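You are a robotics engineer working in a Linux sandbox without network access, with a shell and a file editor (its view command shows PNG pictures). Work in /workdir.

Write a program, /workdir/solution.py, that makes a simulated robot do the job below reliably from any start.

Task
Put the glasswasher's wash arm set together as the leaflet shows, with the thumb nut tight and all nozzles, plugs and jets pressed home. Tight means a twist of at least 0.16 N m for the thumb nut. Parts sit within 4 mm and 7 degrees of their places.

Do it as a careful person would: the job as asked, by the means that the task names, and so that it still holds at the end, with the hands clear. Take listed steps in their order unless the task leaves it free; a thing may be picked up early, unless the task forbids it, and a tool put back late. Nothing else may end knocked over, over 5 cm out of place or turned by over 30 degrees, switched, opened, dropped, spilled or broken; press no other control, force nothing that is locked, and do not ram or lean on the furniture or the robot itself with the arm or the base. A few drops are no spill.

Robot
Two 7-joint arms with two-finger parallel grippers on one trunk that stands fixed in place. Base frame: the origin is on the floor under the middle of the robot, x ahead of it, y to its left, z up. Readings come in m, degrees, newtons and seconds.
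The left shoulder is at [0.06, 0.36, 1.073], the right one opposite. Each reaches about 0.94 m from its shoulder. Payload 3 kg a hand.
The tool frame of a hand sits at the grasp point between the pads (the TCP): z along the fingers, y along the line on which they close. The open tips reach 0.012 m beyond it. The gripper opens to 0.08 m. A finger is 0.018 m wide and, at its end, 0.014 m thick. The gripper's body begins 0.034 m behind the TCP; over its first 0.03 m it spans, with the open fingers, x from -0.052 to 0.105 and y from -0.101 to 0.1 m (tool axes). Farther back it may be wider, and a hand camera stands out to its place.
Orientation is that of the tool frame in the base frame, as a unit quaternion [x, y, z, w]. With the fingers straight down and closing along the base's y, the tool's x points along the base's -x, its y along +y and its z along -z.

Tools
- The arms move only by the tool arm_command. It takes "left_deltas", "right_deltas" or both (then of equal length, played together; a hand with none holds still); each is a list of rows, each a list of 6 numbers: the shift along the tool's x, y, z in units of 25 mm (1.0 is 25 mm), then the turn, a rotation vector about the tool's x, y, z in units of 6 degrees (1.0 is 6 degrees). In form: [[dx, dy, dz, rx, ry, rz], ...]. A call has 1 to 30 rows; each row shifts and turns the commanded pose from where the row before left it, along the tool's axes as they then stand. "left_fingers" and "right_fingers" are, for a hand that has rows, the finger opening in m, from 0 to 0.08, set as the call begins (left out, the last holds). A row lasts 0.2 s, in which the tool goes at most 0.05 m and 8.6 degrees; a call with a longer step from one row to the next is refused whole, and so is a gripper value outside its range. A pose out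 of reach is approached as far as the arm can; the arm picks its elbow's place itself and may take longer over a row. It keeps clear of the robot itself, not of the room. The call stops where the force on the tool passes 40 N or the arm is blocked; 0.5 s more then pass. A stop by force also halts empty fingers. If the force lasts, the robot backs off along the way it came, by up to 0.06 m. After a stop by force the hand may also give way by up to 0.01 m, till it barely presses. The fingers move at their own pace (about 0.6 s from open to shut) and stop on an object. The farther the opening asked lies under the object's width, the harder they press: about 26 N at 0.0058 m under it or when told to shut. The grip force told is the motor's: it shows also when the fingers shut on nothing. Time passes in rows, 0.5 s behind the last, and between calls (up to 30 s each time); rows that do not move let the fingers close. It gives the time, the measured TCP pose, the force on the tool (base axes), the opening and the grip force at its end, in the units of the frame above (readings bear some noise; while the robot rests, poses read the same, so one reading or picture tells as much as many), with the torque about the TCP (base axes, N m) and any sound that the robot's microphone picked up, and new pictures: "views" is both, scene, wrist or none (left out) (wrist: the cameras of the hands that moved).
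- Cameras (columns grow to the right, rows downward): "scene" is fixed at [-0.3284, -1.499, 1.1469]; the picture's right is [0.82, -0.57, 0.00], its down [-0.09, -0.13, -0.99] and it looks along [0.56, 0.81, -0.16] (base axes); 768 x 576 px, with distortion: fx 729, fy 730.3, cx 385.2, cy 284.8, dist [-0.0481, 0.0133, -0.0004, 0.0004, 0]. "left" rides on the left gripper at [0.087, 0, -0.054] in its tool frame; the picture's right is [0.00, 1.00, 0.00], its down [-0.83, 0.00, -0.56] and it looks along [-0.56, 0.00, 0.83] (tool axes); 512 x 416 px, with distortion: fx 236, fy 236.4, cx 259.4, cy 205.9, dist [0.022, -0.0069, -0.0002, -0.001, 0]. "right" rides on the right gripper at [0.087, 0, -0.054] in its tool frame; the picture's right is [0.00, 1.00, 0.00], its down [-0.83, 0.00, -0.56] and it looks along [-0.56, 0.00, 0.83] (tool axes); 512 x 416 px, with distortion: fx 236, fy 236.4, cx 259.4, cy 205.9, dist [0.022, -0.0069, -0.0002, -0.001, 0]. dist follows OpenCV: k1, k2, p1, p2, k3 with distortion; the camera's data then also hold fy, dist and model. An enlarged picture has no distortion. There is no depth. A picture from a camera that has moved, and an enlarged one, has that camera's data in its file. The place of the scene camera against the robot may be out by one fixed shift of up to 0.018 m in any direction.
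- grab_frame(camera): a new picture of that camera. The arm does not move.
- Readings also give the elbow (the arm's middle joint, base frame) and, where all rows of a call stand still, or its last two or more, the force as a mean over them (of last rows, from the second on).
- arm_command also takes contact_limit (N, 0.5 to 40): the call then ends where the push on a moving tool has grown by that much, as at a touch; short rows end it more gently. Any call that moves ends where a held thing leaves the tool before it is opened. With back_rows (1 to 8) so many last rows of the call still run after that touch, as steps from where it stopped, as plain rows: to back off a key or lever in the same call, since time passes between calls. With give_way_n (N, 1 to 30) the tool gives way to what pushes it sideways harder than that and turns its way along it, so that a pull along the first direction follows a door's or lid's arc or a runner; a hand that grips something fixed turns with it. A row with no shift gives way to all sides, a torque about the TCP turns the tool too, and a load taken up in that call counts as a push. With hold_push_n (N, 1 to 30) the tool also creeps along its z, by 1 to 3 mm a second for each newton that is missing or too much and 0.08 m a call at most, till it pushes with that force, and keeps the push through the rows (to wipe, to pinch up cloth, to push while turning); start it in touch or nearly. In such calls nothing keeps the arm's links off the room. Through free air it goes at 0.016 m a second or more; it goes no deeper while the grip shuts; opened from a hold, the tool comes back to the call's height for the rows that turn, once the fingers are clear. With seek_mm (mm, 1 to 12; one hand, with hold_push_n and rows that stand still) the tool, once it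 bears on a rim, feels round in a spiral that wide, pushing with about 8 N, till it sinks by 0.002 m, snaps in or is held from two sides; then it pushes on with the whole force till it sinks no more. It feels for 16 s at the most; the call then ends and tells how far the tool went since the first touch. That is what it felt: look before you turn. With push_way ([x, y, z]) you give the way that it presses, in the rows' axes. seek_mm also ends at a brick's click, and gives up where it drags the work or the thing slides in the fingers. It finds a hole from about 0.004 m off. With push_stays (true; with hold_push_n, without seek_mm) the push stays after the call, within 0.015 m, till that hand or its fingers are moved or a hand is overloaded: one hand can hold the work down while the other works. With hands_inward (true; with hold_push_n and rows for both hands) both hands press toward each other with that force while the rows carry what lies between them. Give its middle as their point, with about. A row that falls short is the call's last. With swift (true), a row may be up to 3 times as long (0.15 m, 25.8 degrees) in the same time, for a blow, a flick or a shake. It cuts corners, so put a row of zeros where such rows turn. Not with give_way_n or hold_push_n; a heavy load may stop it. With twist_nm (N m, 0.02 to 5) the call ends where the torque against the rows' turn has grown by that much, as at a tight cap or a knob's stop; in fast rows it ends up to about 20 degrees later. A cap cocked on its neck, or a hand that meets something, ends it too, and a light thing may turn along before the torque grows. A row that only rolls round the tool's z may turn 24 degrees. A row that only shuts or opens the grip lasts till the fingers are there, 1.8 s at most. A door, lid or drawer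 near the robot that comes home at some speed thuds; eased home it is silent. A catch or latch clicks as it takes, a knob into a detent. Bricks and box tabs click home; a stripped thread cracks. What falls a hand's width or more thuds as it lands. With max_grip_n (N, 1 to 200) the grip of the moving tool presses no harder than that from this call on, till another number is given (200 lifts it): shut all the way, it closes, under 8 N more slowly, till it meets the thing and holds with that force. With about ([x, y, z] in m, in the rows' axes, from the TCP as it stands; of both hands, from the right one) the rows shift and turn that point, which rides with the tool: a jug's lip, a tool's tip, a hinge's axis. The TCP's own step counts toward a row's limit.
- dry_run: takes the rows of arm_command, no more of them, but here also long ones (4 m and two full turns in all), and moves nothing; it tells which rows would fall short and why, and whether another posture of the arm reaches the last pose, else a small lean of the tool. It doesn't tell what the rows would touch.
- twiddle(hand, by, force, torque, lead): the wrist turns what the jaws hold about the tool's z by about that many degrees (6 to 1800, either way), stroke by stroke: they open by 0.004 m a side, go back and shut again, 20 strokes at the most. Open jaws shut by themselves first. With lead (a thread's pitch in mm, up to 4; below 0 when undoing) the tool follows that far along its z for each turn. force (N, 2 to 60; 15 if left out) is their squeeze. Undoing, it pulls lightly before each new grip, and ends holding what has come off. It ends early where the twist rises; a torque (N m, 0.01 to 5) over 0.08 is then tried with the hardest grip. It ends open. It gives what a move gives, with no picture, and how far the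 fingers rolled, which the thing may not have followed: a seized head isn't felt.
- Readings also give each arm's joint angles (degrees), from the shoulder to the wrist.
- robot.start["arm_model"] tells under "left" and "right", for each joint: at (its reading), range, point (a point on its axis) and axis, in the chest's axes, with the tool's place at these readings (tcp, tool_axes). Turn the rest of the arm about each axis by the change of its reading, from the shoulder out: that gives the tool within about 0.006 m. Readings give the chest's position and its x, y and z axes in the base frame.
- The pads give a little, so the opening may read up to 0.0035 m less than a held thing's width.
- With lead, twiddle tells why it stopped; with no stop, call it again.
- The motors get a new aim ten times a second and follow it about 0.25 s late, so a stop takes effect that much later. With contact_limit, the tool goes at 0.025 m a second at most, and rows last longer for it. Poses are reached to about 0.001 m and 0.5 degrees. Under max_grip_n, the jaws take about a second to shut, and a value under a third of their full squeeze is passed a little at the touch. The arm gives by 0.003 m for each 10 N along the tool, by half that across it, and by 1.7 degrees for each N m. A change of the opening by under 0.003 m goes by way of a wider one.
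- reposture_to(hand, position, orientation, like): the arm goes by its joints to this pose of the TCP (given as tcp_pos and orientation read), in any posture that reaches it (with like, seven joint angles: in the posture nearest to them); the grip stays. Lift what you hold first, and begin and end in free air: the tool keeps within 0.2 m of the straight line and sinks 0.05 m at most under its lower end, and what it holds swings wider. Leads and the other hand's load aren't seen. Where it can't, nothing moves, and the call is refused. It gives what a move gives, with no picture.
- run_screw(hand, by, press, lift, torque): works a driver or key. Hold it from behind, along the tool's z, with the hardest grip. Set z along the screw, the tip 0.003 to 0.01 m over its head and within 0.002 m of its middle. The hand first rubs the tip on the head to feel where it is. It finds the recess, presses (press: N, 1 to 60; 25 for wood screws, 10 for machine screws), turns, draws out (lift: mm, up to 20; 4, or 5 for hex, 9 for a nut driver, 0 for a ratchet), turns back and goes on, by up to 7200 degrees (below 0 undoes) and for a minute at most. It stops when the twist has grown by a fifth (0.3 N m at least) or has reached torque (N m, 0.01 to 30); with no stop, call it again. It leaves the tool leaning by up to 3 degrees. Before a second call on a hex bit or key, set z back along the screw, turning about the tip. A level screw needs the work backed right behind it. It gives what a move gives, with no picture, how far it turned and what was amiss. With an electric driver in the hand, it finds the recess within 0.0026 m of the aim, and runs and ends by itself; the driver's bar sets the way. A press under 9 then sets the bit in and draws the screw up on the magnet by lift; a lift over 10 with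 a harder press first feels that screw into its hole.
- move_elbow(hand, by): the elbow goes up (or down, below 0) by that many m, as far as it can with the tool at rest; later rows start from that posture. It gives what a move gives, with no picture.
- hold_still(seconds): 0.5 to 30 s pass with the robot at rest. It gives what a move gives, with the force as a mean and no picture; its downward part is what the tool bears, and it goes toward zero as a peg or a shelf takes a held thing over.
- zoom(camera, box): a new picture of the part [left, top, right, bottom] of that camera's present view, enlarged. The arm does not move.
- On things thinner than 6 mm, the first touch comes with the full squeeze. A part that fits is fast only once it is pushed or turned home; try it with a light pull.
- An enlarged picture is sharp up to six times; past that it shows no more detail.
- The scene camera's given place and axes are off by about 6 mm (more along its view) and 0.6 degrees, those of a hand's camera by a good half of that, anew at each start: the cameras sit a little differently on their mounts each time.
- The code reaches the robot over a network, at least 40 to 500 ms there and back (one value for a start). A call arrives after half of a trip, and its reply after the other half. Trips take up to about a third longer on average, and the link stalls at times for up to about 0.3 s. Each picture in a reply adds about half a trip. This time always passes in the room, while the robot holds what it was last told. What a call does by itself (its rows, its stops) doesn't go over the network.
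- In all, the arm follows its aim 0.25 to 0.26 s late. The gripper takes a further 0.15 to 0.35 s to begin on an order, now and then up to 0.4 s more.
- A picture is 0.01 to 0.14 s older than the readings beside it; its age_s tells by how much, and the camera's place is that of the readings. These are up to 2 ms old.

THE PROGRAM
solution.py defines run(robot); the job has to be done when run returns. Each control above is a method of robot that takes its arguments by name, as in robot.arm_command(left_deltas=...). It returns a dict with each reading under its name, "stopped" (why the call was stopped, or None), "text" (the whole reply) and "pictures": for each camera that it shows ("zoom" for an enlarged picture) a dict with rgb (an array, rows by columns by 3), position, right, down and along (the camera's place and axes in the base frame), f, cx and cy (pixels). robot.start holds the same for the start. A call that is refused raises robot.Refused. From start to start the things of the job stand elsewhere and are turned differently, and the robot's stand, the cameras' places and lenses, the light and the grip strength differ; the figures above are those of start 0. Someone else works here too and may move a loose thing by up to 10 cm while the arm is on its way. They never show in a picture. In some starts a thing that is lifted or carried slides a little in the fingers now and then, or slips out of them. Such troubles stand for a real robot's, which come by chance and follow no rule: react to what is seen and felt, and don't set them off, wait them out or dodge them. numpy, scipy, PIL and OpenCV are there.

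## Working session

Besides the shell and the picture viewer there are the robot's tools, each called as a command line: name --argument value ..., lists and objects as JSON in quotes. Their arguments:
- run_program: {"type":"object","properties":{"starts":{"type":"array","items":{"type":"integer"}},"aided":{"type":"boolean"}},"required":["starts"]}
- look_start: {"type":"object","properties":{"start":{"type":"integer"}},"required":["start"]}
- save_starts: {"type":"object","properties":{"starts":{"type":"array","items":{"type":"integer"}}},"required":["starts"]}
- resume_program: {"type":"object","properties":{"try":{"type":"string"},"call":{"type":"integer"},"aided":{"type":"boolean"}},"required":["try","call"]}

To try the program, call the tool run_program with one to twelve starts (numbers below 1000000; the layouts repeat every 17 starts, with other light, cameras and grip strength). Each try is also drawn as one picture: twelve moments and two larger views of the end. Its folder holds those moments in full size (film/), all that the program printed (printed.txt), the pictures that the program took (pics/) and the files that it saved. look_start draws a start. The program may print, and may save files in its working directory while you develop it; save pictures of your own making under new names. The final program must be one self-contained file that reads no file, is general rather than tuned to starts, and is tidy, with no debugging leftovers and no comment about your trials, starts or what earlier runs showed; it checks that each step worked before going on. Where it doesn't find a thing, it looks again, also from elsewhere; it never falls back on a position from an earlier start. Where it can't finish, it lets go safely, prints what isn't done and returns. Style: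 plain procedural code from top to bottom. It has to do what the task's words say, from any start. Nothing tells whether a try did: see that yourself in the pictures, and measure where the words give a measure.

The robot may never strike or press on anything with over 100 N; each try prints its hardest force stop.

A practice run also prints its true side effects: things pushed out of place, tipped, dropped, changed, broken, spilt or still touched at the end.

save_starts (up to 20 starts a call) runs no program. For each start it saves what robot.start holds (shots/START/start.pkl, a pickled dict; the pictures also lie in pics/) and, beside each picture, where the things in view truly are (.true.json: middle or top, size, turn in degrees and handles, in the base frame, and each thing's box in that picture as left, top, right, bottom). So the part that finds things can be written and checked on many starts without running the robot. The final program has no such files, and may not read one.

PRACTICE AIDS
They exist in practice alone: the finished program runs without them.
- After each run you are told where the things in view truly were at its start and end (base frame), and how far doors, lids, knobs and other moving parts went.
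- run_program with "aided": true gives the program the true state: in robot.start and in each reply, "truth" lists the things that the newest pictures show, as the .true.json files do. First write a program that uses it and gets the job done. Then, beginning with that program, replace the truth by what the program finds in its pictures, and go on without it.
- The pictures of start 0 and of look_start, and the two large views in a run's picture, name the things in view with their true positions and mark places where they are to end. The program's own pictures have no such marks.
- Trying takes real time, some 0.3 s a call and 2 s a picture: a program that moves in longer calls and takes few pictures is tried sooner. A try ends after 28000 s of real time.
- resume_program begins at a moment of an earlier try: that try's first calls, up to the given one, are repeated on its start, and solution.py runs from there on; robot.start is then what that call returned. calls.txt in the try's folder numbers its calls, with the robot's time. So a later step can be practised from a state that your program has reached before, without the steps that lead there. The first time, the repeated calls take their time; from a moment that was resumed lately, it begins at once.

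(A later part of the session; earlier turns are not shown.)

```bash
cd /workdir && cat src/10_base.py src/20_motion.py src/30_camera.py src/35_shapes.py
```

```text
"""Puts the glasswasher's wash arm set together.

Lengths are metres and angles degrees. A pose is a 4 x 4 matrix in the base frame.
"""
import itertools

import cv2
import numpy as np
from scipy.ndimage import binary_fill_holes
from scipy.spatial import KDTree
from scipy.spatial.transform import Rotation

MM = 0.001
HANDS = ("left", "right")
SIDE = {"left": 1, "right": -1}
OTHER = {"left": "right", "right": "left"}
UP = np.array([0.0, 0.0, 1.0])
FINGERS_DOWN = np.diag([-1.0, 1.0, -1.0])

# What is known of the robot and of the bench. run() fills both.
rig = {}
bench = {}


class Trouble(Exception):
    """A step did not work."""


def first(entry):
    return entry[0]


def second(entry):
    return entry[1]


# ---------------------------------------------------------------- geometry

def unit(v):
    v = np.asarray(v, float)
    return v / max(np.linalg.norm(v), 1e-12)


def turn(axis, degrees):
    return Rotation.from_rotvec(unit(axis) * np.radians(degrees)).as_matrix()


def turn_between(a, b):
    """The least rotation that takes direction a to direction b."""
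    axis = np.cross(a, b)
    if np.linalg.norm(axis) < 1e-9:
        axis = np.cross(a, [0.6, 0.64, 0.48])
    return turn(axis, angle_between(a, b))


def angle_between(a, b):
    return np.degrees(np.arccos(np.clip(unit(a) @ unit(b), -1, 1)))


def rotation_vector(rotation):
    return Rotation.from_matrix(rotation).as_rotvec(degrees=True)


def wrap(angle, period=360):
    return (angle + period / 2) % period - period / 2


def bearing(v):
    return np.degrees(np.arctan2(v[1], v[0]))


def level(yaw):
    """The level unit vector with this bearing."""
    return turn(UP, yaw)[:, 0]


def pose(position=(0, 0, 0), rotation=np.eye(3)):
    result = np.eye(4)
    result[:3, :3] = rotation
    result[:3, 3] = position
    return result


def inverse(p):
    return pose(-p[:3, :3].T @ p[:3, 3], p[:3, :3].T)


def apply(p, points):
    return np.asarray(points, float) @ p[:3, :3].T + p[:3, 3]


def shifted(p, by):
    return pose(p[:3, 3] + by, p[:3, :3])


def distance(a, b):
    return np.linalg.norm(a[:3, 3] - b[:3, 3])


def hand_rotation(yaw=0, pitch=0, roll=0):
    """Fingers down. Yaw is the way the camera faces, and pitch lifts its gaze."""
    return turn(UP, yaw) @ FINGERS_DOWN @ turn([0, 1, 0], -pitch) @ turn([1, 0, 0], roll)


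# ---------------------------------------------------------------- moving the arms

def call(control, **arguments):
    reply = getattr(rig["robot"], control)(**arguments)
    if "left_tcp_pos" in reply:
        rig["reading"] = reply
    rig["snaps"] += "snap" in str(reply.get("heard"))
    return reply


def tcp(hand):
    reading = rig["reading"]
    return pose(reading[hand + "_tcp_pos"], Rotation.from_quat(reading[hand + "_orientation"]).as_matrix())


def opening(hand):
    return rig["reading"][hand + "_grip_width"]


def force(hand):
    return np.array(rig["reading"][hand + "_ft_force"])


def shoulder(hand):
    return np.array(rig["reading"]["chest position"]) + [0.06, 0.36 * SIDE[hand], 0]


def stretch(hand, goal):
    """How far the wrist is from the shoulder at this pose. The arm is straight at 0.72 m."""
    wrist = goal[:3, 3] - 0.207 * goal[:3, 2] - shoulder(hand)
    along = wrist @ goal[:3, 2]
    return np.hypot(along, np.linalg.norm(wrist - along * goal[:3, 2]) - 0.088)


def wrist_bend(hand, goal):
    """How far the hand is bent down from the line of the forearm, with the elbow up. The joint ends at -33 degrees."""
    along, length = goal[:3, 2], stretch(hand, goal)
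    wrist = goal[:3, 3] - 0.207 * along - shoulder(hand)
    outward = unit(wrist * [1, 1, 0])
    wrist -= 0.088 * unit(wrist - (wrist @ along) * along)
    hand_slope, arm_slope = (np.arctan2(-v[2], v @ outward) for v in (along, wrist))
    return np.degrees(hand_slope - arm_slope - np.arccos(min((length ** 2 + 0.0476) / (0.7856 * length), 1))) - 12


def heading(hand, goal):
    """The hand's yaw, counted through the range of its last joint."""
    quaternion = Rotation.from_matrix(goal[:3, :3] @ FINGERS_DOWN).as_quat()
    middle = bearing(goal[:3, 3] - shoulder(hand)) - 45 * SIDE[hand]
    return middle + wrap(np.degrees(2 * np.arctan2(quaternion[2], quaternion[3])) - middle)


def line(hand, start, goal, pace=0.04, swing=8.0):
    """Poses along the straight way from start to goal, turning the way the wrist can."""
    yaws = [heading(hand, p) for p in (start, goal)]
    leans = [rotation_vector(turn(UP, -yaw) @ p[:3, :3] @ FINGERS_DOWN) for yaw, p in zip(yaws, (start, goal))]
    angle = np.hypot(yaws[1] - yaws[0], np.linalg.norm(leans[1] - leans[0]))
    count = int(np.ceil(max(distance(start, goal) / pace, angle / swing, 1)))
    poses = []
    for share in np.arange(1, count + 1) / count:
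        lean = Rotation.from_rotvec(leans[0] + share * (leans[1] - leans[0]), degrees=True).as_matrix()
        rotation = turn(UP, yaws[0] + share * (yaws[1] - yaws[0])) @ lean @ FINGERS_DOWN
        poses.append(pose(start[:3, 3] + share * (goal[:3, 3] - start[:3, 3]), rotation))
    return poses


def path(hand, start, goals, pace=0.04, swing=8.0):
    poses = [start]
    for goal in goals:
        poses += line(hand, poses[-1], goal, pace, swing)
    return poses


def rows_of(poses):
    """The rows through these poses, and where they end. The robot rounds each row, so the next makes up for that."""
    rows, here = [], poses[0]
    for goal in poses[1:]:
        step = inverse(here) @ goal
        shift, rotation = step[:3, 3].round(4), rotation_vector(step[:3, :3]).round(2)
        rows.append([*map(float, shift / 0.025), *map(float, rotation / 6)])
        here = here @ pose(shift, Rotation.from_rotvec(rotation, degrees=True).as_matrix())
    return rows, here


def move(hand, *goals, pace=0.04, swing=8.0, rest=0, fingers=None, **options):
    """Moves the hand in straight lines through the goals. Returns why it stopped early, or None."""
    rows, end = rows_of(path(hand, rig["aim"][hand], goals, pace, swing))
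    rows += [[0.0] * 6] * rest
    if fingers is not None:
        options[hand + "_fingers"] = float(np.clip(fingers, 0, 0.08))
    stopped = None
    while rows and not stopped:
        reply = call("arm_command", **{hand + "_deltas": rows[:30]}, **options)
        stopped = reply["stopped"] or ("out of reach" if "out of reach" in reply["text"] else None)
        rows = rows[30:]
    strayed = distance(tcp(hand), end) > 6 * MM
    rig["aim"][hand] = tcp(hand) if stopped or strayed or "hold_push_n" in options else end
    return stopped


def fail_at(hand, tool, reason):
    """Notes a pose as one to be shunned in later plans, and reports the trouble."""
    rig["failed"][hand].append(tool)
    raise Trouble(reason)


def ease_down(hand, goal, lifts):
    """Comes down on the goal in steps (mm above it). Each makes up for part of the error that the last one left."""
    for lift in lifts:
        stopped = move(hand, shifted(goal, lift * MM * UP), rest=1)
        if stopped:
            fail_at(hand, goal, f"the {hand} hand was stopped on its way down ({stopped})")
        aim, here = rig["aim"][hand], tcp(hand)
        error = np.concatenate([(here - aim)[:3, 3], rotation_vector(here[:3, :3] @ aim[:3, :3].T)])
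        rig["aim"][hand] = nudged(aim, error * (0.5 if lift > 10 else 0.25), np.eye(3))


def push_down(hand, newtons):
    """Presses straight down for a moment."""
    move(hand, rig["aim"][hand], rest=8, hold_push_n=newtons, push_way=[float(v) for v in -tcp(hand)[2, :3]])


def lift_hand(hand, height, **options):
    return move(hand, shifted(rig["aim"][hand], height * UP), pace=0.012, rest=1, **options)


def set_fingers(hand, width, **options):
    move(hand, rig["aim"][hand], fingers=width, **options)
    return opening(hand)


# ---------------------------------------------------------------- cameras

def given_pose(picture):
    axes = np.column_stack([picture["right"], picture["down"], picture["along"]])
    return pose(picture["position"], Rotation.from_matrix(axes).as_matrix())


def view_of(hand, picture):
    """A picture with its camera's corrected pose, the pose of the hand, and the fingers and the load in front of it."""
    given = given_pose(picture)
    tool, load = given @ inverse(rig["mount"][hand]), load_of(hand)
    in_front = [(fingers_shape(opening(hand)), tool)]
    if load:
        in_front.append((SHAPES[load["kind"]], tool @ load["in hand"]))
    rgb = np.ascontiguousarray(picture["rgb"])
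    f, middle = picture["f"], np.array([picture["cx"], picture["cy"]])
    if "dist" in picture:
        lens = np.array([[f, 0, middle[0]], [0, picture["fy"], middle[1]], [0, 0, 1]])
        plain = np.array([[f, 0, middle[0]], [0, f, middle[1]], [0, 0, 1]])
        rgb = cv2.undistort(rgb, lens, np.array(picture["dist"], float), None, plain)
    return {"hand": hand, "rgb": rgb, "f": f, "middle": middle, "camera": given @ rig["correction"][hand],
            "tool": tool, "in front": in_front}


def camera_at(hand, tool):
    return tool @ rig["mount"][hand] @ rig["correction"][hand]


def project(view, points):
    local = apply(inverse(view["camera"]), points)
    return local[..., :2] / np.maximum(local[..., 2:], 0.01) * view["f"] + view["middle"]


def rays(view, pixels):
    flat = (np.asarray(pixels, float) - view["middle"]) / view["f"]
    return np.concatenate([flat, np.ones_like(flat[..., :1])], axis=-1) @ view["camera"][:3, :3].T


def at_height(view, pixels, z):
    origin, ray = view["camera"][:3, 3], rays(view, pixels)
    return origin + ray * ((z - origin[2]) / np.minimum(ray[..., 2:], -1e-3))


def look(hand, points, margin=0.01):
    """An enlarged picture that takes in these points and a margin round them."""
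    lens = rig["lens"][hand]
    size = np.array(lens["rgb"].shape[1::-1], float)
    local = apply(inverse(camera_at(hand, tcp(hand))), np.reshape(points, (-1, 3)))
    depth = np.maximum(local[:, 2:], 0.03)
    pixels = local[:, :2] / depth * lens["f"] + [lens["cx"], lens["cy"]]
    spare = margin / depth * lens["f"]
    low = np.clip((pixels - spare).min(axis=0), 0, size)
    high = np.clip((pixels + spare).max(axis=0), 0, size)
    half = size * np.clip(((high - low) / size).max(), 1 / 6, 1) / 2
    middle = np.clip((low + high) / 2, half, size - half)
    box = [int(round(v)) for v in (*(middle - half), *(middle + half))]
    return view_of(hand, call("zoom", camera=hand, box=box)["pictures"]["zoom"])


def look_over(hand):
    """The part of the camera's field that the fingers leave free, pieced together from enlargements."""
    lens = rig["lens"][hand]
    height, width = lens["rgb"].shape[:2]
    across, down = int(0.42 * width), int(0.42 * height)
    tiles = []
    for left, top in itertools.product((width // 2 - across + 2, width // 2 - 2), (0, down - 4)):
        box = [left, top, left + across, top + down]
        tiles.append(view_of(hand, call("zoom", camera=hand, box=box)["pictures"]["zoom"]))
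    whole = dict(tiles[0], rgb=np.zeros((int(1.95 * height), int(1.96 * width), 3), np.float32))
    for tile in tiles:
        scale = whole["f"] / tile["f"]
        placing = np.column_stack([scale * np.eye(2), whole["middle"] - scale * tile["middle"]])
        size = whole["rgb"].shape[1::-1]
        piece = cv2.warpAffine(tile["rgb"], placing, size, borderMode=cv2.BORDER_REPLICATE).astype(np.float32)
        covered = cv2.warpAffine(np.ones(tile["rgb"].shape[:2], np.uint8), placing, size, flags=cv2.INTER_NEAREST) > 0
        shared = covered & (whole["rgb"].min(axis=-1) > 10)
        gain = np.median(whole["rgb"][shared] / (piece[shared] + 0.5)) if shared.any() else 1
        whole["rgb"][covered] = gain * piece[covered]
    return dict(whole, rgb=np.uint8(whole["rgb"].round().clip(0, 255)))


def look_wide(hand):
    return view_of(hand, call("grab_frame", camera=hand)["pictures"][hand])


def calibrate(hand):
    """Finds the camera's colour cast, and how it really sits on the hand from the way it sees the open fingers."""
    lens = rig["lens"][hand] = call("grab_frame", camera=hand)["pictures"][hand]
    mount = rig["mount"][hand] = inverse(tcp(hand)) @ given_pose(lens)
    rig["correction"][hand] = np.eye(4)
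    colours = np.float32(lens["rgb"]).reshape(-1, 3)
    greys = colours[(colours.max(axis=1) < 250) & (colours.min(axis=1) > np.maximum(0.7 * colours.max(axis=1), 40))]
    rig["white"][hand] = np.median(greys.mean(axis=1, keepdims=True) / greys, axis=0)
    fingers = dict(fingers_shape(opening(hand)), boxes=[])
    views = []
    for edges in np.split(fingers["lines"], 2):
        view = look(hand, apply(tcp(hand), edges), 10 * MM)
        views.append({"rgb": view["rgb"], "f": view["f"], "middle": view["middle"], "camera": mount, "in front": []})
    seen, support = fit(fingers, np.eye(4), views, (9, 9, 16), 0.5, mount[:3, :3])
    rig["correction"][hand] = inverse(seen @ mount) @ mount
    return support > 0.6


# ---------------------------------------------------------------- the shapes of things (mm)

def make_shape(profile=(), rims=(), lines=(), boxes=(), holes=()):
    """A shape in its own frame: z is up and the origin is in the middle of its underside.

    profile: (radius, z) of a turned body; boxes: (low corner, high corner); holes: (x, radius, floor z).
    Its visible edges are the profile's outline, rims (x, radius, z) and lines (one end, other end).
    """
    parts = {"profile": profile, "rims": rims, "lines": lines, "boxes": boxes, "holes": holes}
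    return {name: np.array(value, float) * MM for name, value in parts.items()}


def on_both_fingers(points, width):
    one = np.array(points) + [0, width / 2 / MM, 0]
    return np.concatenate([one, one * [1, -1, 1]])


def finger_blocks(width):
    """Boxes round the two fingers (tool frame) when they are this far apart."""
    blocks = [[(-9.5, -1, -7.5), (9.5, 15, 12)], [(-10.5, 8, -15), (10.5, 21, -7)], [(-11, 11, -34), (11, 27, -15)]]
    return np.sort(on_both_fingers(blocks, width), axis=1)


def fingers_shape(width):
    """The two fingers, with the edges of theirs that the hand's camera sees."""
    edges = [[(6.50, -1.26, 10.59), (6.51, 8.06, 10.84)], [(9.11, 9.41, 6.17), (9.11, 9.47, -6.02)],
             [(8.55, 8.00, -6.87), (-8.55, 7.99, -6.90)], [(-9.30, 7.59, -6.10), (-9.30, 0.50, -5.91)],
             [(-8.86, 0.22, -5.83), (-8.64, 0.05, -0.27)], [(-8.92, 8.41, -7.32), (-10.05, 16.38, -21.19)],
             [(9.05, 16.10, -7.34), (10.42, 23.65, -20.71)]]
    return make_shape(lines=on_both_fingers(edges, width), boxes=finger_blocks(width))


def turned_shape(profile, rims, bore=None):
    return make_shape(profile, [(0, radius, z) for radius, z in rims], holes=[(0, bore, -1)] if bore else ())


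def peg_shape(stem, shoulder, head, crown, height, dot=None):
    """A head on a stem, given by their radii and the heights where the head begins and ends."""
    profile = [(stem - 1.2, 0), (stem, 1.2), (stem, shoulder), (head, shoulder + 0.01), (head, height - 3), (crown, height)]
    return turned_shape(profile, profile[:2] + profile[3:] + ([(dot, height)] if dot else []))


def bar_shape(length, width, height, holes, saddle=False):
    """An arm along x. Its holes are (distance from the middle, radius) on either side of the bore."""
    low, high = (-length / 2, -width / 2, 0), (length / 2, width / 2, height)
    corners = [np.where(choice, high, low) for choice in itertools.product((0, 1), repeat=3)]
    lines = [(corners[i], corners[i + k]) for i in range(8) for k in (1, 2, 4) if not i & k]
    boxes = [(low, high)]
    for side in (-1, 1) if saddle else ():
        cheek = [(11.7 * side, 16.01), (11.7 * side, 22.7), (15.8 * side, 27.2), (16.4 * side, 27.2), (16.4 * side, 16.01)]
        lines += [((x, -12, z), (x, 12, z)) for x, z in cheek[:2] + cheek[3:]]
        lines += [((a[0], y, a[1]), (b[0], y, b[1])) for y in (-12, 12) for a, b in zip(cheek, cheek[1:])]
        boxes += [np.sort([(inner * side, -12, 16), (16.4 * side, 12, top)], axis=0) for inner, top in ((11.7, 22.7), (14.8, 25.8))]
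    holes = [(0, 7.4, -1)] + [(side * x, radius, 4) for side in (-1, 1) for x, radius in holes]
    return make_shape(rims=[(x, radius, height) for x, radius, _ in holes], lines=lines, boxes=boxes, holes=holes)


SPINDLE = [(7, 34.01), (7, 79), (5.7, 81), (3.7, 81.01), (3.7, 92.6), (2.95, 94)]
SHAPES = {
    "hub": turned_shape([(78, 0), (78, 3), (71.5, 12), (20.3, 12.01), (20.3, 30), (18, 34), *SPINDLE],
                        [(78, 3), (71.5, 12), (20.3, 12.02), (18, 34), (7, 34.02), (5.7, 81), (2.95, 94)]),
    "spindle": turned_shape(SPINDLE, [(5.7, 81), (2.95, 94)]),
    "strainer": turned_shape([(28.8, 0), (28.8, 20)], [(28.8, 0), (28.8, 20), (22.7, 20)], 20.6),
    "ring": turned_shape([(14.9, 0), (14.9, 8)], [(14.9, 0), (14.9, 8), (7.45, 7)], 7.45),
    "wash arm": bar_shape(292, 32, 16, [(40, 4.7), (69, 4.7), (98, 4.7), (130, 7.15)], saddle=True),
    "rinse arm": bar_shape(244, 21.6, 14, [(58, 3.8), (108, 3.8)]),
    "nut": turned_shape([(10.8, 0), (10.8, 16), (16.6, 16.01), (16.6, 25.8), (14.5, 28)],
                        [(10.8, 0), (16.6, 16.02), (16.6, 25.8), (14.5, 28)]),
    "nozzle": peg_shape(4.5, 10, 7.5, 5.7, 25, 2.95),
    "plug": peg_shape(6.9, 10, 11, 9.4, 23),
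    "jet": peg_shape(3.5, 9, 6.1, 4.1, 23, 1.15),
}
COUNTS = {"hub": 1, "wash arm": 1, "rinse arm": 1, "strainer": 1, "nozzle": 6, "plug": 2, "jet": 4, "nut": 1, "ring": 2}
PEGS = ("nozzle", "plug", "jet")
ARMS = ("wash arm", "rinse arm")

# The leaflet: what goes on the spindle, with the height of its seat, and then which holes of which arm the pegs take.
STACK = (("strainer", 12), ("ring", 34), ("wash arm", 42), ("rinse arm", 58), ("ring", 72), ("nut", 81))
HOLES = {"nozzle": ("wash arm", (40, 69, 98)), "plug": ("wash arm", (130,)), "jet": ("rinse arm", (58, 108))}
BOSS_SHOULDER = 30 * MM
SPINDLE_SHOULDER = 79 * MM
SPINDLE_TOP = 94 * MM
```

```bash
cd /workdir && cat src/40_fit.py src/50_room.py
```

```text
# ---------------------------------------------------------------- fitting a shape to the edges in pictures

FAINT = 0.005


def inside(shape, points, skin=0.0):
    """Which of these points, given in the shape's own frame, lie deeper than skin in its material."""
    x, y, z = np.moveaxis(points, -1, 0)
    result = np.zeros(x.shape, bool)
    if len(shape["profile"]):
        radii, heights = shape["profile"].T
        result |= np.hypot(x, y) < np.interp(z, heights, radii, left=0, right=0) - skin
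    for low, high in shape["boxes"]:
        result |= ((points > low + skin) & (points < high - skin)).all(axis=-1)
    for along, radius, floor in shape["holes"]:
        result &= (np.hypot(x - along, y) > radius + skin) | (z < floor)
    return result


def outline(shape, eye, spacing):
    """Points and directions along a shape's edges as seen from the eye, in the shape's own frame."""
    lines = list(shape["lines"])
    for (r0, z0), (r1, z1) in zip(shape["profile"], shape["profile"][1:]):
        if z1 - z0 > 1.5 * MM:
            cosine = (r0 + (eye[2] - z0) * (r1 - r0) / (z1 - z0)) / max(np.hypot(*eye[:2]), 1e-6)
            for side in (-1, 1) if abs(cosine) < 1 else ():
                way = level(bearing(eye) + side * np.degrees(np.arccos(cosine)))
                lines.append((r0 * way + z0 * UP, r1 * way + z1 * UP))
    points, ways = [], []
    for a, b in lines:
        count = int(np.clip(np.linalg.norm(b - a) / spacing, 2, 60))
        points.append(a + (np.arange(count)[:, None] + 0.5) / count * (b - a))
        ways.append(np.tile(unit(b - a), (count, 1)))
    for along, radius, z in shape["rims"]:
        count = int(np.clip(2 * np.pi * radius / spacing, 12, 120))
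        angles = np.arange(count) * 2 * np.pi / count
        cos, sin = np.cos(angles), np.sin(angles)
        points.append(np.column_stack([along + radius * cos, radius * sin, np.full(count, z)]))
        ways.append(np.column_stack([-sin, cos, np.zeros(count)]))
    return np.vstack(points), np.vstack(ways)


def visible_edges(shape, place, view, blockers=()):
    """The points of a shape's edges that a view shows (base frame), with their normals in the picture."""
    eye = apply(inverse(place), view["camera"][:3, 3])
    points, ways = outline(shape, eye, 6 * np.linalg.norm(eye) / view["f"])
    ranges = np.linalg.norm(eye - points, axis=1, keepdims=True)
    steps = np.concatenate([[0.4, 0.8, 1.4, 2, 3], np.arange(4.5, 120, 3)])[:, None, None] * MM
    sight = points + (eye - points) * np.minimum(steps / ranges, 1)
    shown = ~inside(shape, sight, 0.05 * MM).any(axis=0)
    for other, other_place in blockers:
        shown &= ~inside(other, apply(inverse(other_place) @ place, sight)).any(axis=0)
    sight = eye + (points - eye) * np.minimum(np.arange(0.06, 0.17, 0.002)[:, None, None], ranges - 0.4 * MM) / ranges
    for other, other_place in view["in front"]:
        if other is not shape:
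            shown &= ~inside(other, apply(inverse(other_place) @ place, sight)).any(axis=0)
    pixels = project(view, apply(place, points))
    shown &= ((pixels > 3) & (pixels < np.array(view["rgb"].shape[1::-1]) - 4)).all(axis=1)
    along = project(view, apply(place, points + 0.1 * MM * ways)) - pixels
    normals = along[:, ::-1] * [1, -1] / np.maximum(np.linalg.norm(along, axis=1, keepdims=True), 1e-9)
    return apply(place, points[shown]), normals[shown]


def sample(image, pixels):
    """Bilinear samples at an array (rows, columns, 2) of pixels."""
    return cv2.remap(image, pixels.astype(np.float32), None, cv2.INTER_LINEAR).reshape(*pixels.shape[:2], -1)


def smooth(view):
    if "smooth" not in view:
        view["smooth"] = cv2.GaussianBlur(view["rgb"].astype(np.float32), (0, 0), 0.9)
    return view["smooth"]


def edge_field(image):
    """The thin edges of an image as vectors at twice their angle, of a length up to one."""
    gx, gy = (cv2.Sobel(image, cv2.CV_32F, *order, scale=1 / 8) for order in ((1, 0), (0, 1)))
    cos, sin = (gx * gx - gy * gy).mean(axis=-1), 2 * (gx * gy).mean(axis=-1)
    power = np.hypot(cos, sin) + 1e-9
    angle = np.arctan2(sin, cos) / 2
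    grid = np.dstack(np.meshgrid(np.arange(image.shape[1]), np.arange(image.shape[0])))
    step = np.dstack([np.cos(angle), np.sin(angle)])
    ridge = (power >= sample(power, grid + step)[..., 0]) & (power > sample(power, grid - step)[..., 0])
    faint = (FAINT * (image.mean(axis=-1) + 40)) ** 2
    return np.dstack([cos, sin]) * (ridge * power / (power ** 2 + faint ** 2))[..., None]


def blurred_edges(view, blur):
    if "edges" not in view:
        view["edges"] = edge_field(view.get("tinted", smooth(view)))
    return cv2.GaussianBlur(view["edges"], (0, 0), blur) * np.float32(2.5 * blur)


def pixel_rates(view, points, pivot, axes):
    """How the points' pixels move with shifts along the axes (m) and turns about them (degrees)."""
    motions = [np.broadcast_to(axis, points.shape) for axis in axes.T]
    motions += [np.cross(axis, points - pivot) * np.pi / 180 for axis in axes.T]
    here = project(view, points)
    return np.stack([(project(view, points + 1e-5 * m) - here) / 1e-5 for m in motions], axis=-1)


def nudged(place, change, axes):
    rotation = Rotation.from_rotvec(axes @ change[3:], degrees=True).as_matrix()
    return pose(place[:3, 3] + axes @ change[:3], rotation @ place[:3, :3])


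def search(shape, place, views, spread, axes, blockers):
    """The best of many random poses within the spread, narrowed down over a few rounds."""
    parts = []
    for view in views:
        points, normals = visible_edges(shape, place, view, blockers)
        if len(points):
            every = len(points) // 150 + 1
            points, (nx, ny) = points[::every], normals[::every].T
            rates = pixel_rates(view, points, place[:3, 3], axes) * spread
            parts.append((view, project(view, points), rates, np.column_stack([nx * nx - ny * ny, 2 * nx * ny])))
    if not parts:
        return place
    sway = np.mean([np.sqrt((rates ** 2).mean(axis=(0, 1))) for _, _, rates, _ in parts], axis=0)
    random = np.random.default_rng(0)
    changes = random.uniform(-1, 1, (2000, 6))
    blur = 1.5
    while np.prod(np.maximum(sway / blur, 1)) > 600:
        blur *= 1.2
    while True:
        scores = 0
        for view, pixels, rates, doubled in parts:
            moved = pixels + np.einsum("pij,nj->npi", rates, changes)
            scores = scores + (sample(blurred_edges(view, blur), moved) * doubled).sum(axis=(1, 2))
        best = changes[np.argsort(-scores)[:25]]
        if blur <= 1.5:
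            return nudged(place, best[0] * spread, axes)
        jitter = random.normal(size=(30, 25, 6)) * np.minimum(0.6 * blur / np.maximum(sway, 1e-9), 0.3)
        changes = np.clip(np.vstack([best, (best + jitter).reshape(-1, 6)]), -1, 1)
        blur /= 1.6


def edges_near(view, pixels, normals, reach):
    """Offsets (pixels) and strengths (0 to 1) of the edges that cross each point's normal."""
    steps = np.arange(-reach - 2, reach + 3)
    across = pixels[:, None] + steps[None, :, None] * normals[:, None]
    along = (normals[:, ::-1] * [1, -1])[:, None]
    profile = sum(sample(smooth(view), across + shift * along) for shift in (-2, 0, 2)) / 3
    slope = np.sqrt(((profile[:, 2:] - profile[:, :-2]) ** 2).mean(axis=-1)) / 2
    before, here, after = slope[:, :-2], slope[:, 1:-1], slope[:, 2:]
    peak = (here > before) & (here >= after)
    offsets = steps[2:-2] + np.where(peak, (after - before) / np.maximum(4 * here - 2 * before - 2 * after, 1e-6), 0)
    faint = FAINT * (profile[:, 2:-2].mean(axis=-1) + 40)
    return offsets, peak * here ** 4 / (here ** 4 + faint ** 4) * (here / slope.max(axis=1, keepdims=True).clip(1e-6)) ** 0.5


def refine(shape, place, views, spread, axes, blockers, anchor):
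    """Draws the shape's edges onto the nearest edges in the views. Also gives the share that found one."""
    support = 0.0
    for width in (3.0, 2.0, 1.4, 1.0):
        found = []
        for view in views:
            points, normals = visible_edges(shape, place, view, blockers)
            if len(points):
                rates = np.einsum("pi,pij->pj", normals, pixel_rates(view, points, place[:3, 3], axes))
                found.append((rates * spread, *edges_near(view, project(view, points), normals, int(3 * width) + 1)))
        if sum(len(part[0]) for part in found) < 12:
            return place, 0.0
        rates, offsets, strengths = (np.concatenate(part) for part in zip(*found))
        drift = np.concatenate([axes.T @ (place[:3, 3] - anchor[:3, 3]),
                                axes.T @ rotation_vector(place[:3, :3] @ anchor[:3, :3].T)]) / spread
        change = np.zeros(6)
        for _ in range(6):
            match = strengths * np.exp(-0.5 * ((offsets - (rates @ change)[:, None]) / width) ** 2)
            shares = match / (match.sum(axis=1, keepdims=True) + 0.1) / (3 * width) ** 2
            change = np.linalg.solve(rates.T * shares.sum(axis=1) @ rates + 4 * np.eye(6),
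                                     rates.T @ (shares * offsets).sum(axis=1) - 4 * drift)
        place = nudged(place, change * spread, axes)
        support = (strengths * (np.abs(offsets - (rates @ change)[:, None]) < 1.5)).max(axis=1).mean()
    return place, float(support)


def fit(shape, place, views, shift, tilt, axes=np.eye(3), blockers=()):
    """The pose near place at which the shape best fits the views, and how well it does (0 to 1).

    shift (mm) and tilt (degrees) say how far it may be off along and about each of the axes.
    """
    spread = np.maximum(np.concatenate([np.broadcast_to(shift, 3) * MM, np.broadcast_to(tilt, 3)]), 1e-6)
    rough = search(shape, place, views, spread, axes, blockers)
    return refine(shape, rough, views, spread, axes, blockers, place)


# ---------------------------------------------------------------- keeping clear of things

# The palm, the box on its back, the camera's strut, the camera, the flange and the wrist (tool frame).
HAND_BODY = np.array([[(-20, -101, -105), (20, 101, -34)], [(-52, -18, -80), (-20, 18, -43)],
                      [(20, -8, -100), (75, 8, -60)], [(72, -15, -82), (105, 15, -46)],
                      [(-52, -98, -150), (52, 98, -100)], [(-66, -66, -280), (66, 66, -150)]]) * MM
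TRAY_HALF = np.array([165, 135]) * MM
TRAY_FLOOR = 4 * MM
TRAY_RIM = 11 * MM
TRAY = make_shape(lines=[*[((-150, y, 11), (150, y, 11)) for y in (-135, 135)],
                         *[((x, -120, 11), (x, 120, 11)) for x in (-165, 165)]])


def box_skin(low, high, spacing=5 * MM):
    """Points on the faces of a box."""
    counts = np.ceil((np.subtract(high, low)) / spacing).astype(int) + 1
    grid = np.stack(np.meshgrid(*map(np.linspace, low, high, counts)), axis=-1).reshape(-1, 3)
    return grid[(np.isclose(grid, low) | np.isclose(grid, high)).any(axis=1)]


def circle(radius, z, spacing=4 * MM):
    angles = np.linspace(0, 2 * np.pi, int(2 * np.pi * radius / spacing) + 4, endpoint=False)
    return np.column_stack([radius * np.cos(angles), radius * np.sin(angles), np.full(len(angles), z)])


def skin(kind):
    """Points on the surface of a part, in its own frame."""
    shape = SHAPES[kind]
    if "skin" not in shape:
        points = [box_skin(low, high, 6 * MM) for low, high in shape["boxes"]]
        for a, b in zip(shape["profile"], shape["profile"][1:]):
            points += [circle(*ring) for ring in np.linspace(b, a, int(np.linalg.norm(b - a) / (7 * MM)) + 1, False)]
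        shape["skin"] = np.vstack(points + [circle(*ring) for ring in shape["profile"][:1]])
    return shape["skin"]


def bounds(kind):
    return np.array([skin(kind).min(axis=0), skin(kind).max(axis=0)])


def width_of(kind):
    return 2 * bounds(kind)[1, 1]


def section_of(kind):
    """An arm's width and height, without its saddle."""
    return SHAPES[kind]["boxes"][0, 1, 1:] * [2, 1]


def stem_of(kind):
    return SHAPES[kind]["profile"][2, 1]


def middle_of(thing):
    return apply(thing["place"], bounds(thing["kind"]).mean(axis=0))


def top_of(thing):
    """The point over a thing's middle that is as high as the thing."""
    return np.array([*middle_of(thing)[:2], apply(thing["place"], skin(thing["kind"]))[:, 2].max()])


def furnish(trays):
    """Notes the trays, with their rims, ribs and sockets, and the leaflet that stands behind them."""
    table = np.mean([tray[2, 3] for tray in trays.values()])
    trays = {side: pose([*tray[:2, 3], table], tray[:3, :3]) for side, tray in trays.items()}
    across = trays["left"][:3, 3] - trays["right"][:3, 3]
    station = pose(trays["right"][:3, 3] + across / 2, turn(UP, bearing(across) - 90))
    rim = box_skin((*-TRAY_HALF, 0), (*TRAY_HALF, 4 * MM), 4 * MM)
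    rim = rim[(np.abs(rim[:, :2]) > TRAY_HALF - 6 * MM).any(axis=1) & (rim[:, 2] > 0)] + [0, 0, 8 * MM]
    ribs = [box_skin(np.array([x - 4, near, 12]) * MM, np.array([x + 4, far, 12]) * MM)
            for x in (-85, 85) for near, far in ((-8, 31), (59, 109))]
    sockets = [circle((11 if abs(x + y) == 180 else 8.5) * MM, 16 * MM) + np.array([x, y, 0]) * MM
               for x in (-105, -35, 35, 105) for y in (-75, 0, 75)]
    sheet = box_skin((0, -0.213, 0), (0, 0.213, 0.305), 0.012) @ turn([0, 1, 0], 30).T
    foot = box_skin((0, -0.213, 6 * MM), (0.19, 0.213, 6 * MM), 0.012)
    bench.update(station=station, trays=trays, table=table)
    bench["leaflet"] = apply(station, np.vstack([sheet, foot]) + [TRAY_HALF[0], 0, 0])
    bench["fixed"] = np.vstack([apply(trays["left"], np.vstack([rim, *ribs])),
                                apply(trays["right"], np.vstack([rim, *sockets])), bench["leaflet"]])


def floor_at(points):
    """The height of the table, the tray or the hub's foot under these points."""
    height = np.zeros(np.shape(points)[:-1])
    for tray in bench["trays"].values():
        height[(np.abs(apply(inverse(tray), points)[..., :2]) < TRAY_HALF).all(axis=-1)] = TRAY_FLOOR
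    for hub in things_of("hub"):
        height[np.linalg.norm(apply(inverse(hub["place"]), points)[..., :2], axis=-1) < 73 * MM] = 12 * MM
    return bench["table"] + height


def things_of(kind):
    return [thing for thing in bench["things"] if thing["kind"] == kind]


def put_at(thing, place):
    """Notes a thing's new place. What is mounted on it goes along."""
    change = place @ inverse(thing["place"])
    thing["place"] = place
    for other in bench["things"]:
        if other.get("on") is thing:
            put_at(other, change @ other["place"])


def loose(kind):
    return [thing for thing in things_of(kind) if not thing.get("on") and not thing.get("held")]


def mounted(kind):
    return [thing for thing in things_of(kind) if thing.get("on")]


def load_of(hand):
    return next((thing for thing in bench["things"] if thing.get("held") == hand), None)


def standing(but=None):
    """All things that are not in a hand."""
    return [thing for thing in bench["things"] if thing is not but and not thing.get("held")]


def forget(thing):
    bench["things"] = [other for other in bench["things"] if other is not thing]


def lose(thing, hand):
    """Gives up a thing that this hand does not find where it should be, so that the next survey looks for it."""
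    forget(thing)
    fail_at(hand, tcp(hand), f"the {thing['kind']} is not where it was")


def check_hold(hand):
    """Gives up a load that is no longer between the fingers."""
    thing = load_of(hand)
    if thing and opening(hand) < 0.6 * thing["grip"]:
        forget(thing)
        raise Trouble(f"the {thing['kind']} has slipped out of the fingers")


def obstacles(but=None):
    """Points on everything that stands on the table."""
    return np.vstack([bench["fixed"]] + [apply(thing["place"], skin(thing["kind"])) for thing in standing(but)])


def gap(boxes, place, points, enough=0.03):
    """The least distance from the points to boxes that stand at this place, or enough if it is more."""
    local = apply(inverse(place), points)
    near = ((local > boxes[:, 0].min(axis=0) - enough) & (local < boxes[:, 1].max(axis=0) + enough)).all(axis=1)
    beyond = np.maximum(boxes[:, 0] - local[near, None], local[near, None] - boxes[:, 1])
    distances = np.linalg.norm(np.maximum(beyond, 0), axis=-1) + np.minimum(beyond.max(axis=-1), 0)
    return distances.min(initial=enough)


def corners_of(boxes):
    return np.vstack([np.where(choice, boxes[:, 1], boxes[:, 0]) for choice in itertools.product((0, 1), repeat=3)])


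def floor_gap(tool, boxes):
    corners = apply(tool, corners_of(boxes))
    return (corners[:, 2] - floor_at(corners)).min()


def off_floor(tool, width):
    """This tool pose, raised as far as the hand needs to clear the floor."""
    lowest = min(floor_gap(tool, HAND_BODY) - 2 * MM, floor_gap(tool, finger_blocks(width)[[0, 3]] * MM) - 0.5 * MM)
    return shifted(tool, max(-lowest, 0) * UP)


def clearances(tool, width, points, load=None):
    """How near the hand's body comes to these points or the table, and how near the fingers and their load come."""
    body = min(floor_gap(tool, HAND_BODY), gap(HAND_BODY, tool, points))
    fingers = gap(finger_blocks(width) * MM, tool, points)
    if load:
        fingers = min(fingers, gap(bounds(load["kind"])[None], tool @ load["in hand"], points))
    return body, fingers


def twist(hand, tool):
    """How far the arm's last joint is from the middle of its range at this pose."""
    return heading(hand, tool) - bearing(tool[:3, 3] - shoulder(hand)) + 45 * SIDE[hand]


def strain(hand, tool):
    """A cost for how awkward this pose is for the arm. It is infinite out of reach."""
    turned, length, bend = abs(twist(hand, tool)) / 150, stretch(hand, tool), wrist_bend(hand, tool)
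    if turned > 1 or not 0.19 < length < 0.715 or bend < -24:
        return np.inf
    across = -SIDE[hand] * tool[1, 3]
    excess = np.maximum([(length - 0.66) / 0.04, (length - 0.7) / 0.005, (0.3 - length) / 0.06,
                         (across - 0.1) / 0.1, (-8 - bend) / 10], 0)
    failures = sum(distance(tool, other) < 0.07 and np.trace(tool[:3, :3].T @ other[:3, :3]) > 2.8
                   for other in rig["failed"][hand])
    return 0.5 * turned ** 2 + turned ** 6 + excess @ excess + 5 * failures


def crowding(room, wanted):
    """A cost for having only this much room. It is infinite where things touch."""
    return np.inf if room < 0.5 * MM else 8 * (max(wanted - room, 0) / wanted) ** 3


def effort(hand, tool, width, points, bound=np.inf, load=None):
    """A cost for coming down to this pose from above. The reckoning ends once it passes the bound."""
    cost = strain(hand, tool)
    for lift, share in ((0, 1), (0.025, 0.2), (0.06, 0.2)):
        if cost >= bound:
            return np.inf
        body, fingers = clearances(shifted(tool, lift * UP), width, points, load)
        cost += share * (crowding(body, 12 * MM) + crowding(fingers, 5 * MM))
    return cost


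def easiest(hand, tools, width, points, bound=np.inf):
    """The tool pose of the least effort among these, as (effort, pose)."""
    best = (np.inf, None)
    for tool in sorted(tools, key=lambda tool: strain(hand, tool)):
        best = min(best, (effort(hand, tool, width, points, min(best[0], bound)), tool), key=first)
    return best


def spare_reach(hand, tool):
    """How far this pose is within the arm's reach. Below zero it is outside."""
    length = stretch(hand, tool)
    return min(0.717 - length, length - 0.18, (wrist_bend(hand, tool) + 28) * MM)


def room_round(tool, width, points, load):
    """The least room that a hand and its load have at this pose."""
    under = floor_gap(tool @ load["in hand"], bounds(load["kind"])[None]) if load else np.inf
    return min(under, *clearances(tool, width, points, load))


def ways_between(hand, start, goal):
    """Ways from start to goal, the shortest first: up and over, perhaps round the front or with the hand upright."""
    front, heights = bench["station"][0, 3] + 0.03, np.arange(0, 0.25, 0.03)
    leaning = min(start[:3, 2] @ -UP, goal[:3, 2] @ -UP) < 0.97
    ways = []
    for rise, fall, round_front, righted in itertools.product(heights, heights, (0, 1), range(1 + leaning)):
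        ends = [shifted(start, rise * UP), shifted(goal, fall * UP)]
        middle = [pose(p[:3, 3], hand_rotation(heading(hand, p))) if righted else p for p in ends]
        middle = [shifted(p, [min(front - p[0, 3], 0) * round_front, 0, 0]) for p in middle]
        way = [start, ends[0], *middle, ends[1], goal]
        length = sum(map(distance, way, way[1:])) + 0.5 * (rise + fall) + 0.2 * righted
        ways.append((length, [b for a, b in zip(way, way[1:]) if not np.allclose(a, b)] or [goal]))
    return [way for _, way in sorted(ways, key=first)]


def route(hand, goal, width):
    """The shortest way to the goal that is in reach and keeps clear of everything, as a list of poses."""
    start, points, load = rig["aim"][hand], obstacles(), load_of(hand)
    wanted = min(0.022, *(room_round(end, width, points, load) - 1 * MM for end in (start, goal)))
    best, most = None, -np.inf
    for way in ways_between(hand, start, goal):
        spare = 0
        for step in path(hand, start, way, 0.025, 10)[1:]:
            near_end = min(distance(step, start), distance(step, goal)) < 0.05
            room = room_round(step, width, points, load) - (wanted if near_end else 0.022)
            spare = min(spare, room, spare_reach(hand, step) / 3)
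            if spare <= most:
                break
        if spare > most:
            best, most = way, spare
        if most >= 0:
            break
    return best


def parking_pose(hand):
    return pose([0.33, 0.47 * SIDE[hand], bench["table"] + 0.33], hand_rotation())


def unwind(hand):
    """Gives the arm a plain posture again, well away from the bench. A cramped arm may need more room for that."""
    for ahead, aside, up in ((0, 0, 0), (0.17, -0.05, 0.09), (0.12, 0.12, 0.14)):
        place = shifted(parking_pose(hand), [ahead, aside * SIDE[hand], up])
        move(hand, *route(hand, place, opening(hand)), rest=1)
        try:
            call("reposture_to", hand=hand, position=[float(v) for v in place[:3, 3]],
                 orientation=[0.0, 1.0, 0.0, 0.0], like=[0, -36, 0, 150, 0, 65, 0])
            break
        except rig["robot"].Refused as refusal:
            print(f"The {hand} arm keeps its posture here: {refusal}.")
    rig["aim"][hand] = tcp(hand)


def go(hand, goal, fingers=None):
    """Takes the hand through free air to the goal. An arm that has wound itself up is unwound first."""
    stopped = None
    for _ in range(2):
        if stopped or np.abs(rig["reading"][hand + "_joint angles"][0:3:2]).max() > 110:
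            unwind(hand)
        stopped = move(hand, *route(hand, goal, max(opening(hand), fingers or 0)), rest=1, fingers=fingers)
        check_hold(hand)
        if stopped != "out of reach":
            break
    if stopped:
        fail_at(hand, goal, f"the {hand} hand was stopped on its way ({stopped})")


def park(hand):
    if distance(rig["aim"][hand], parking_pose(hand)) > 0.02:
        go(hand, parking_pose(hand))


def travel(hand, goal, fingers=None):
    park(OTHER[hand])
    go(hand, goal, fingers)
```

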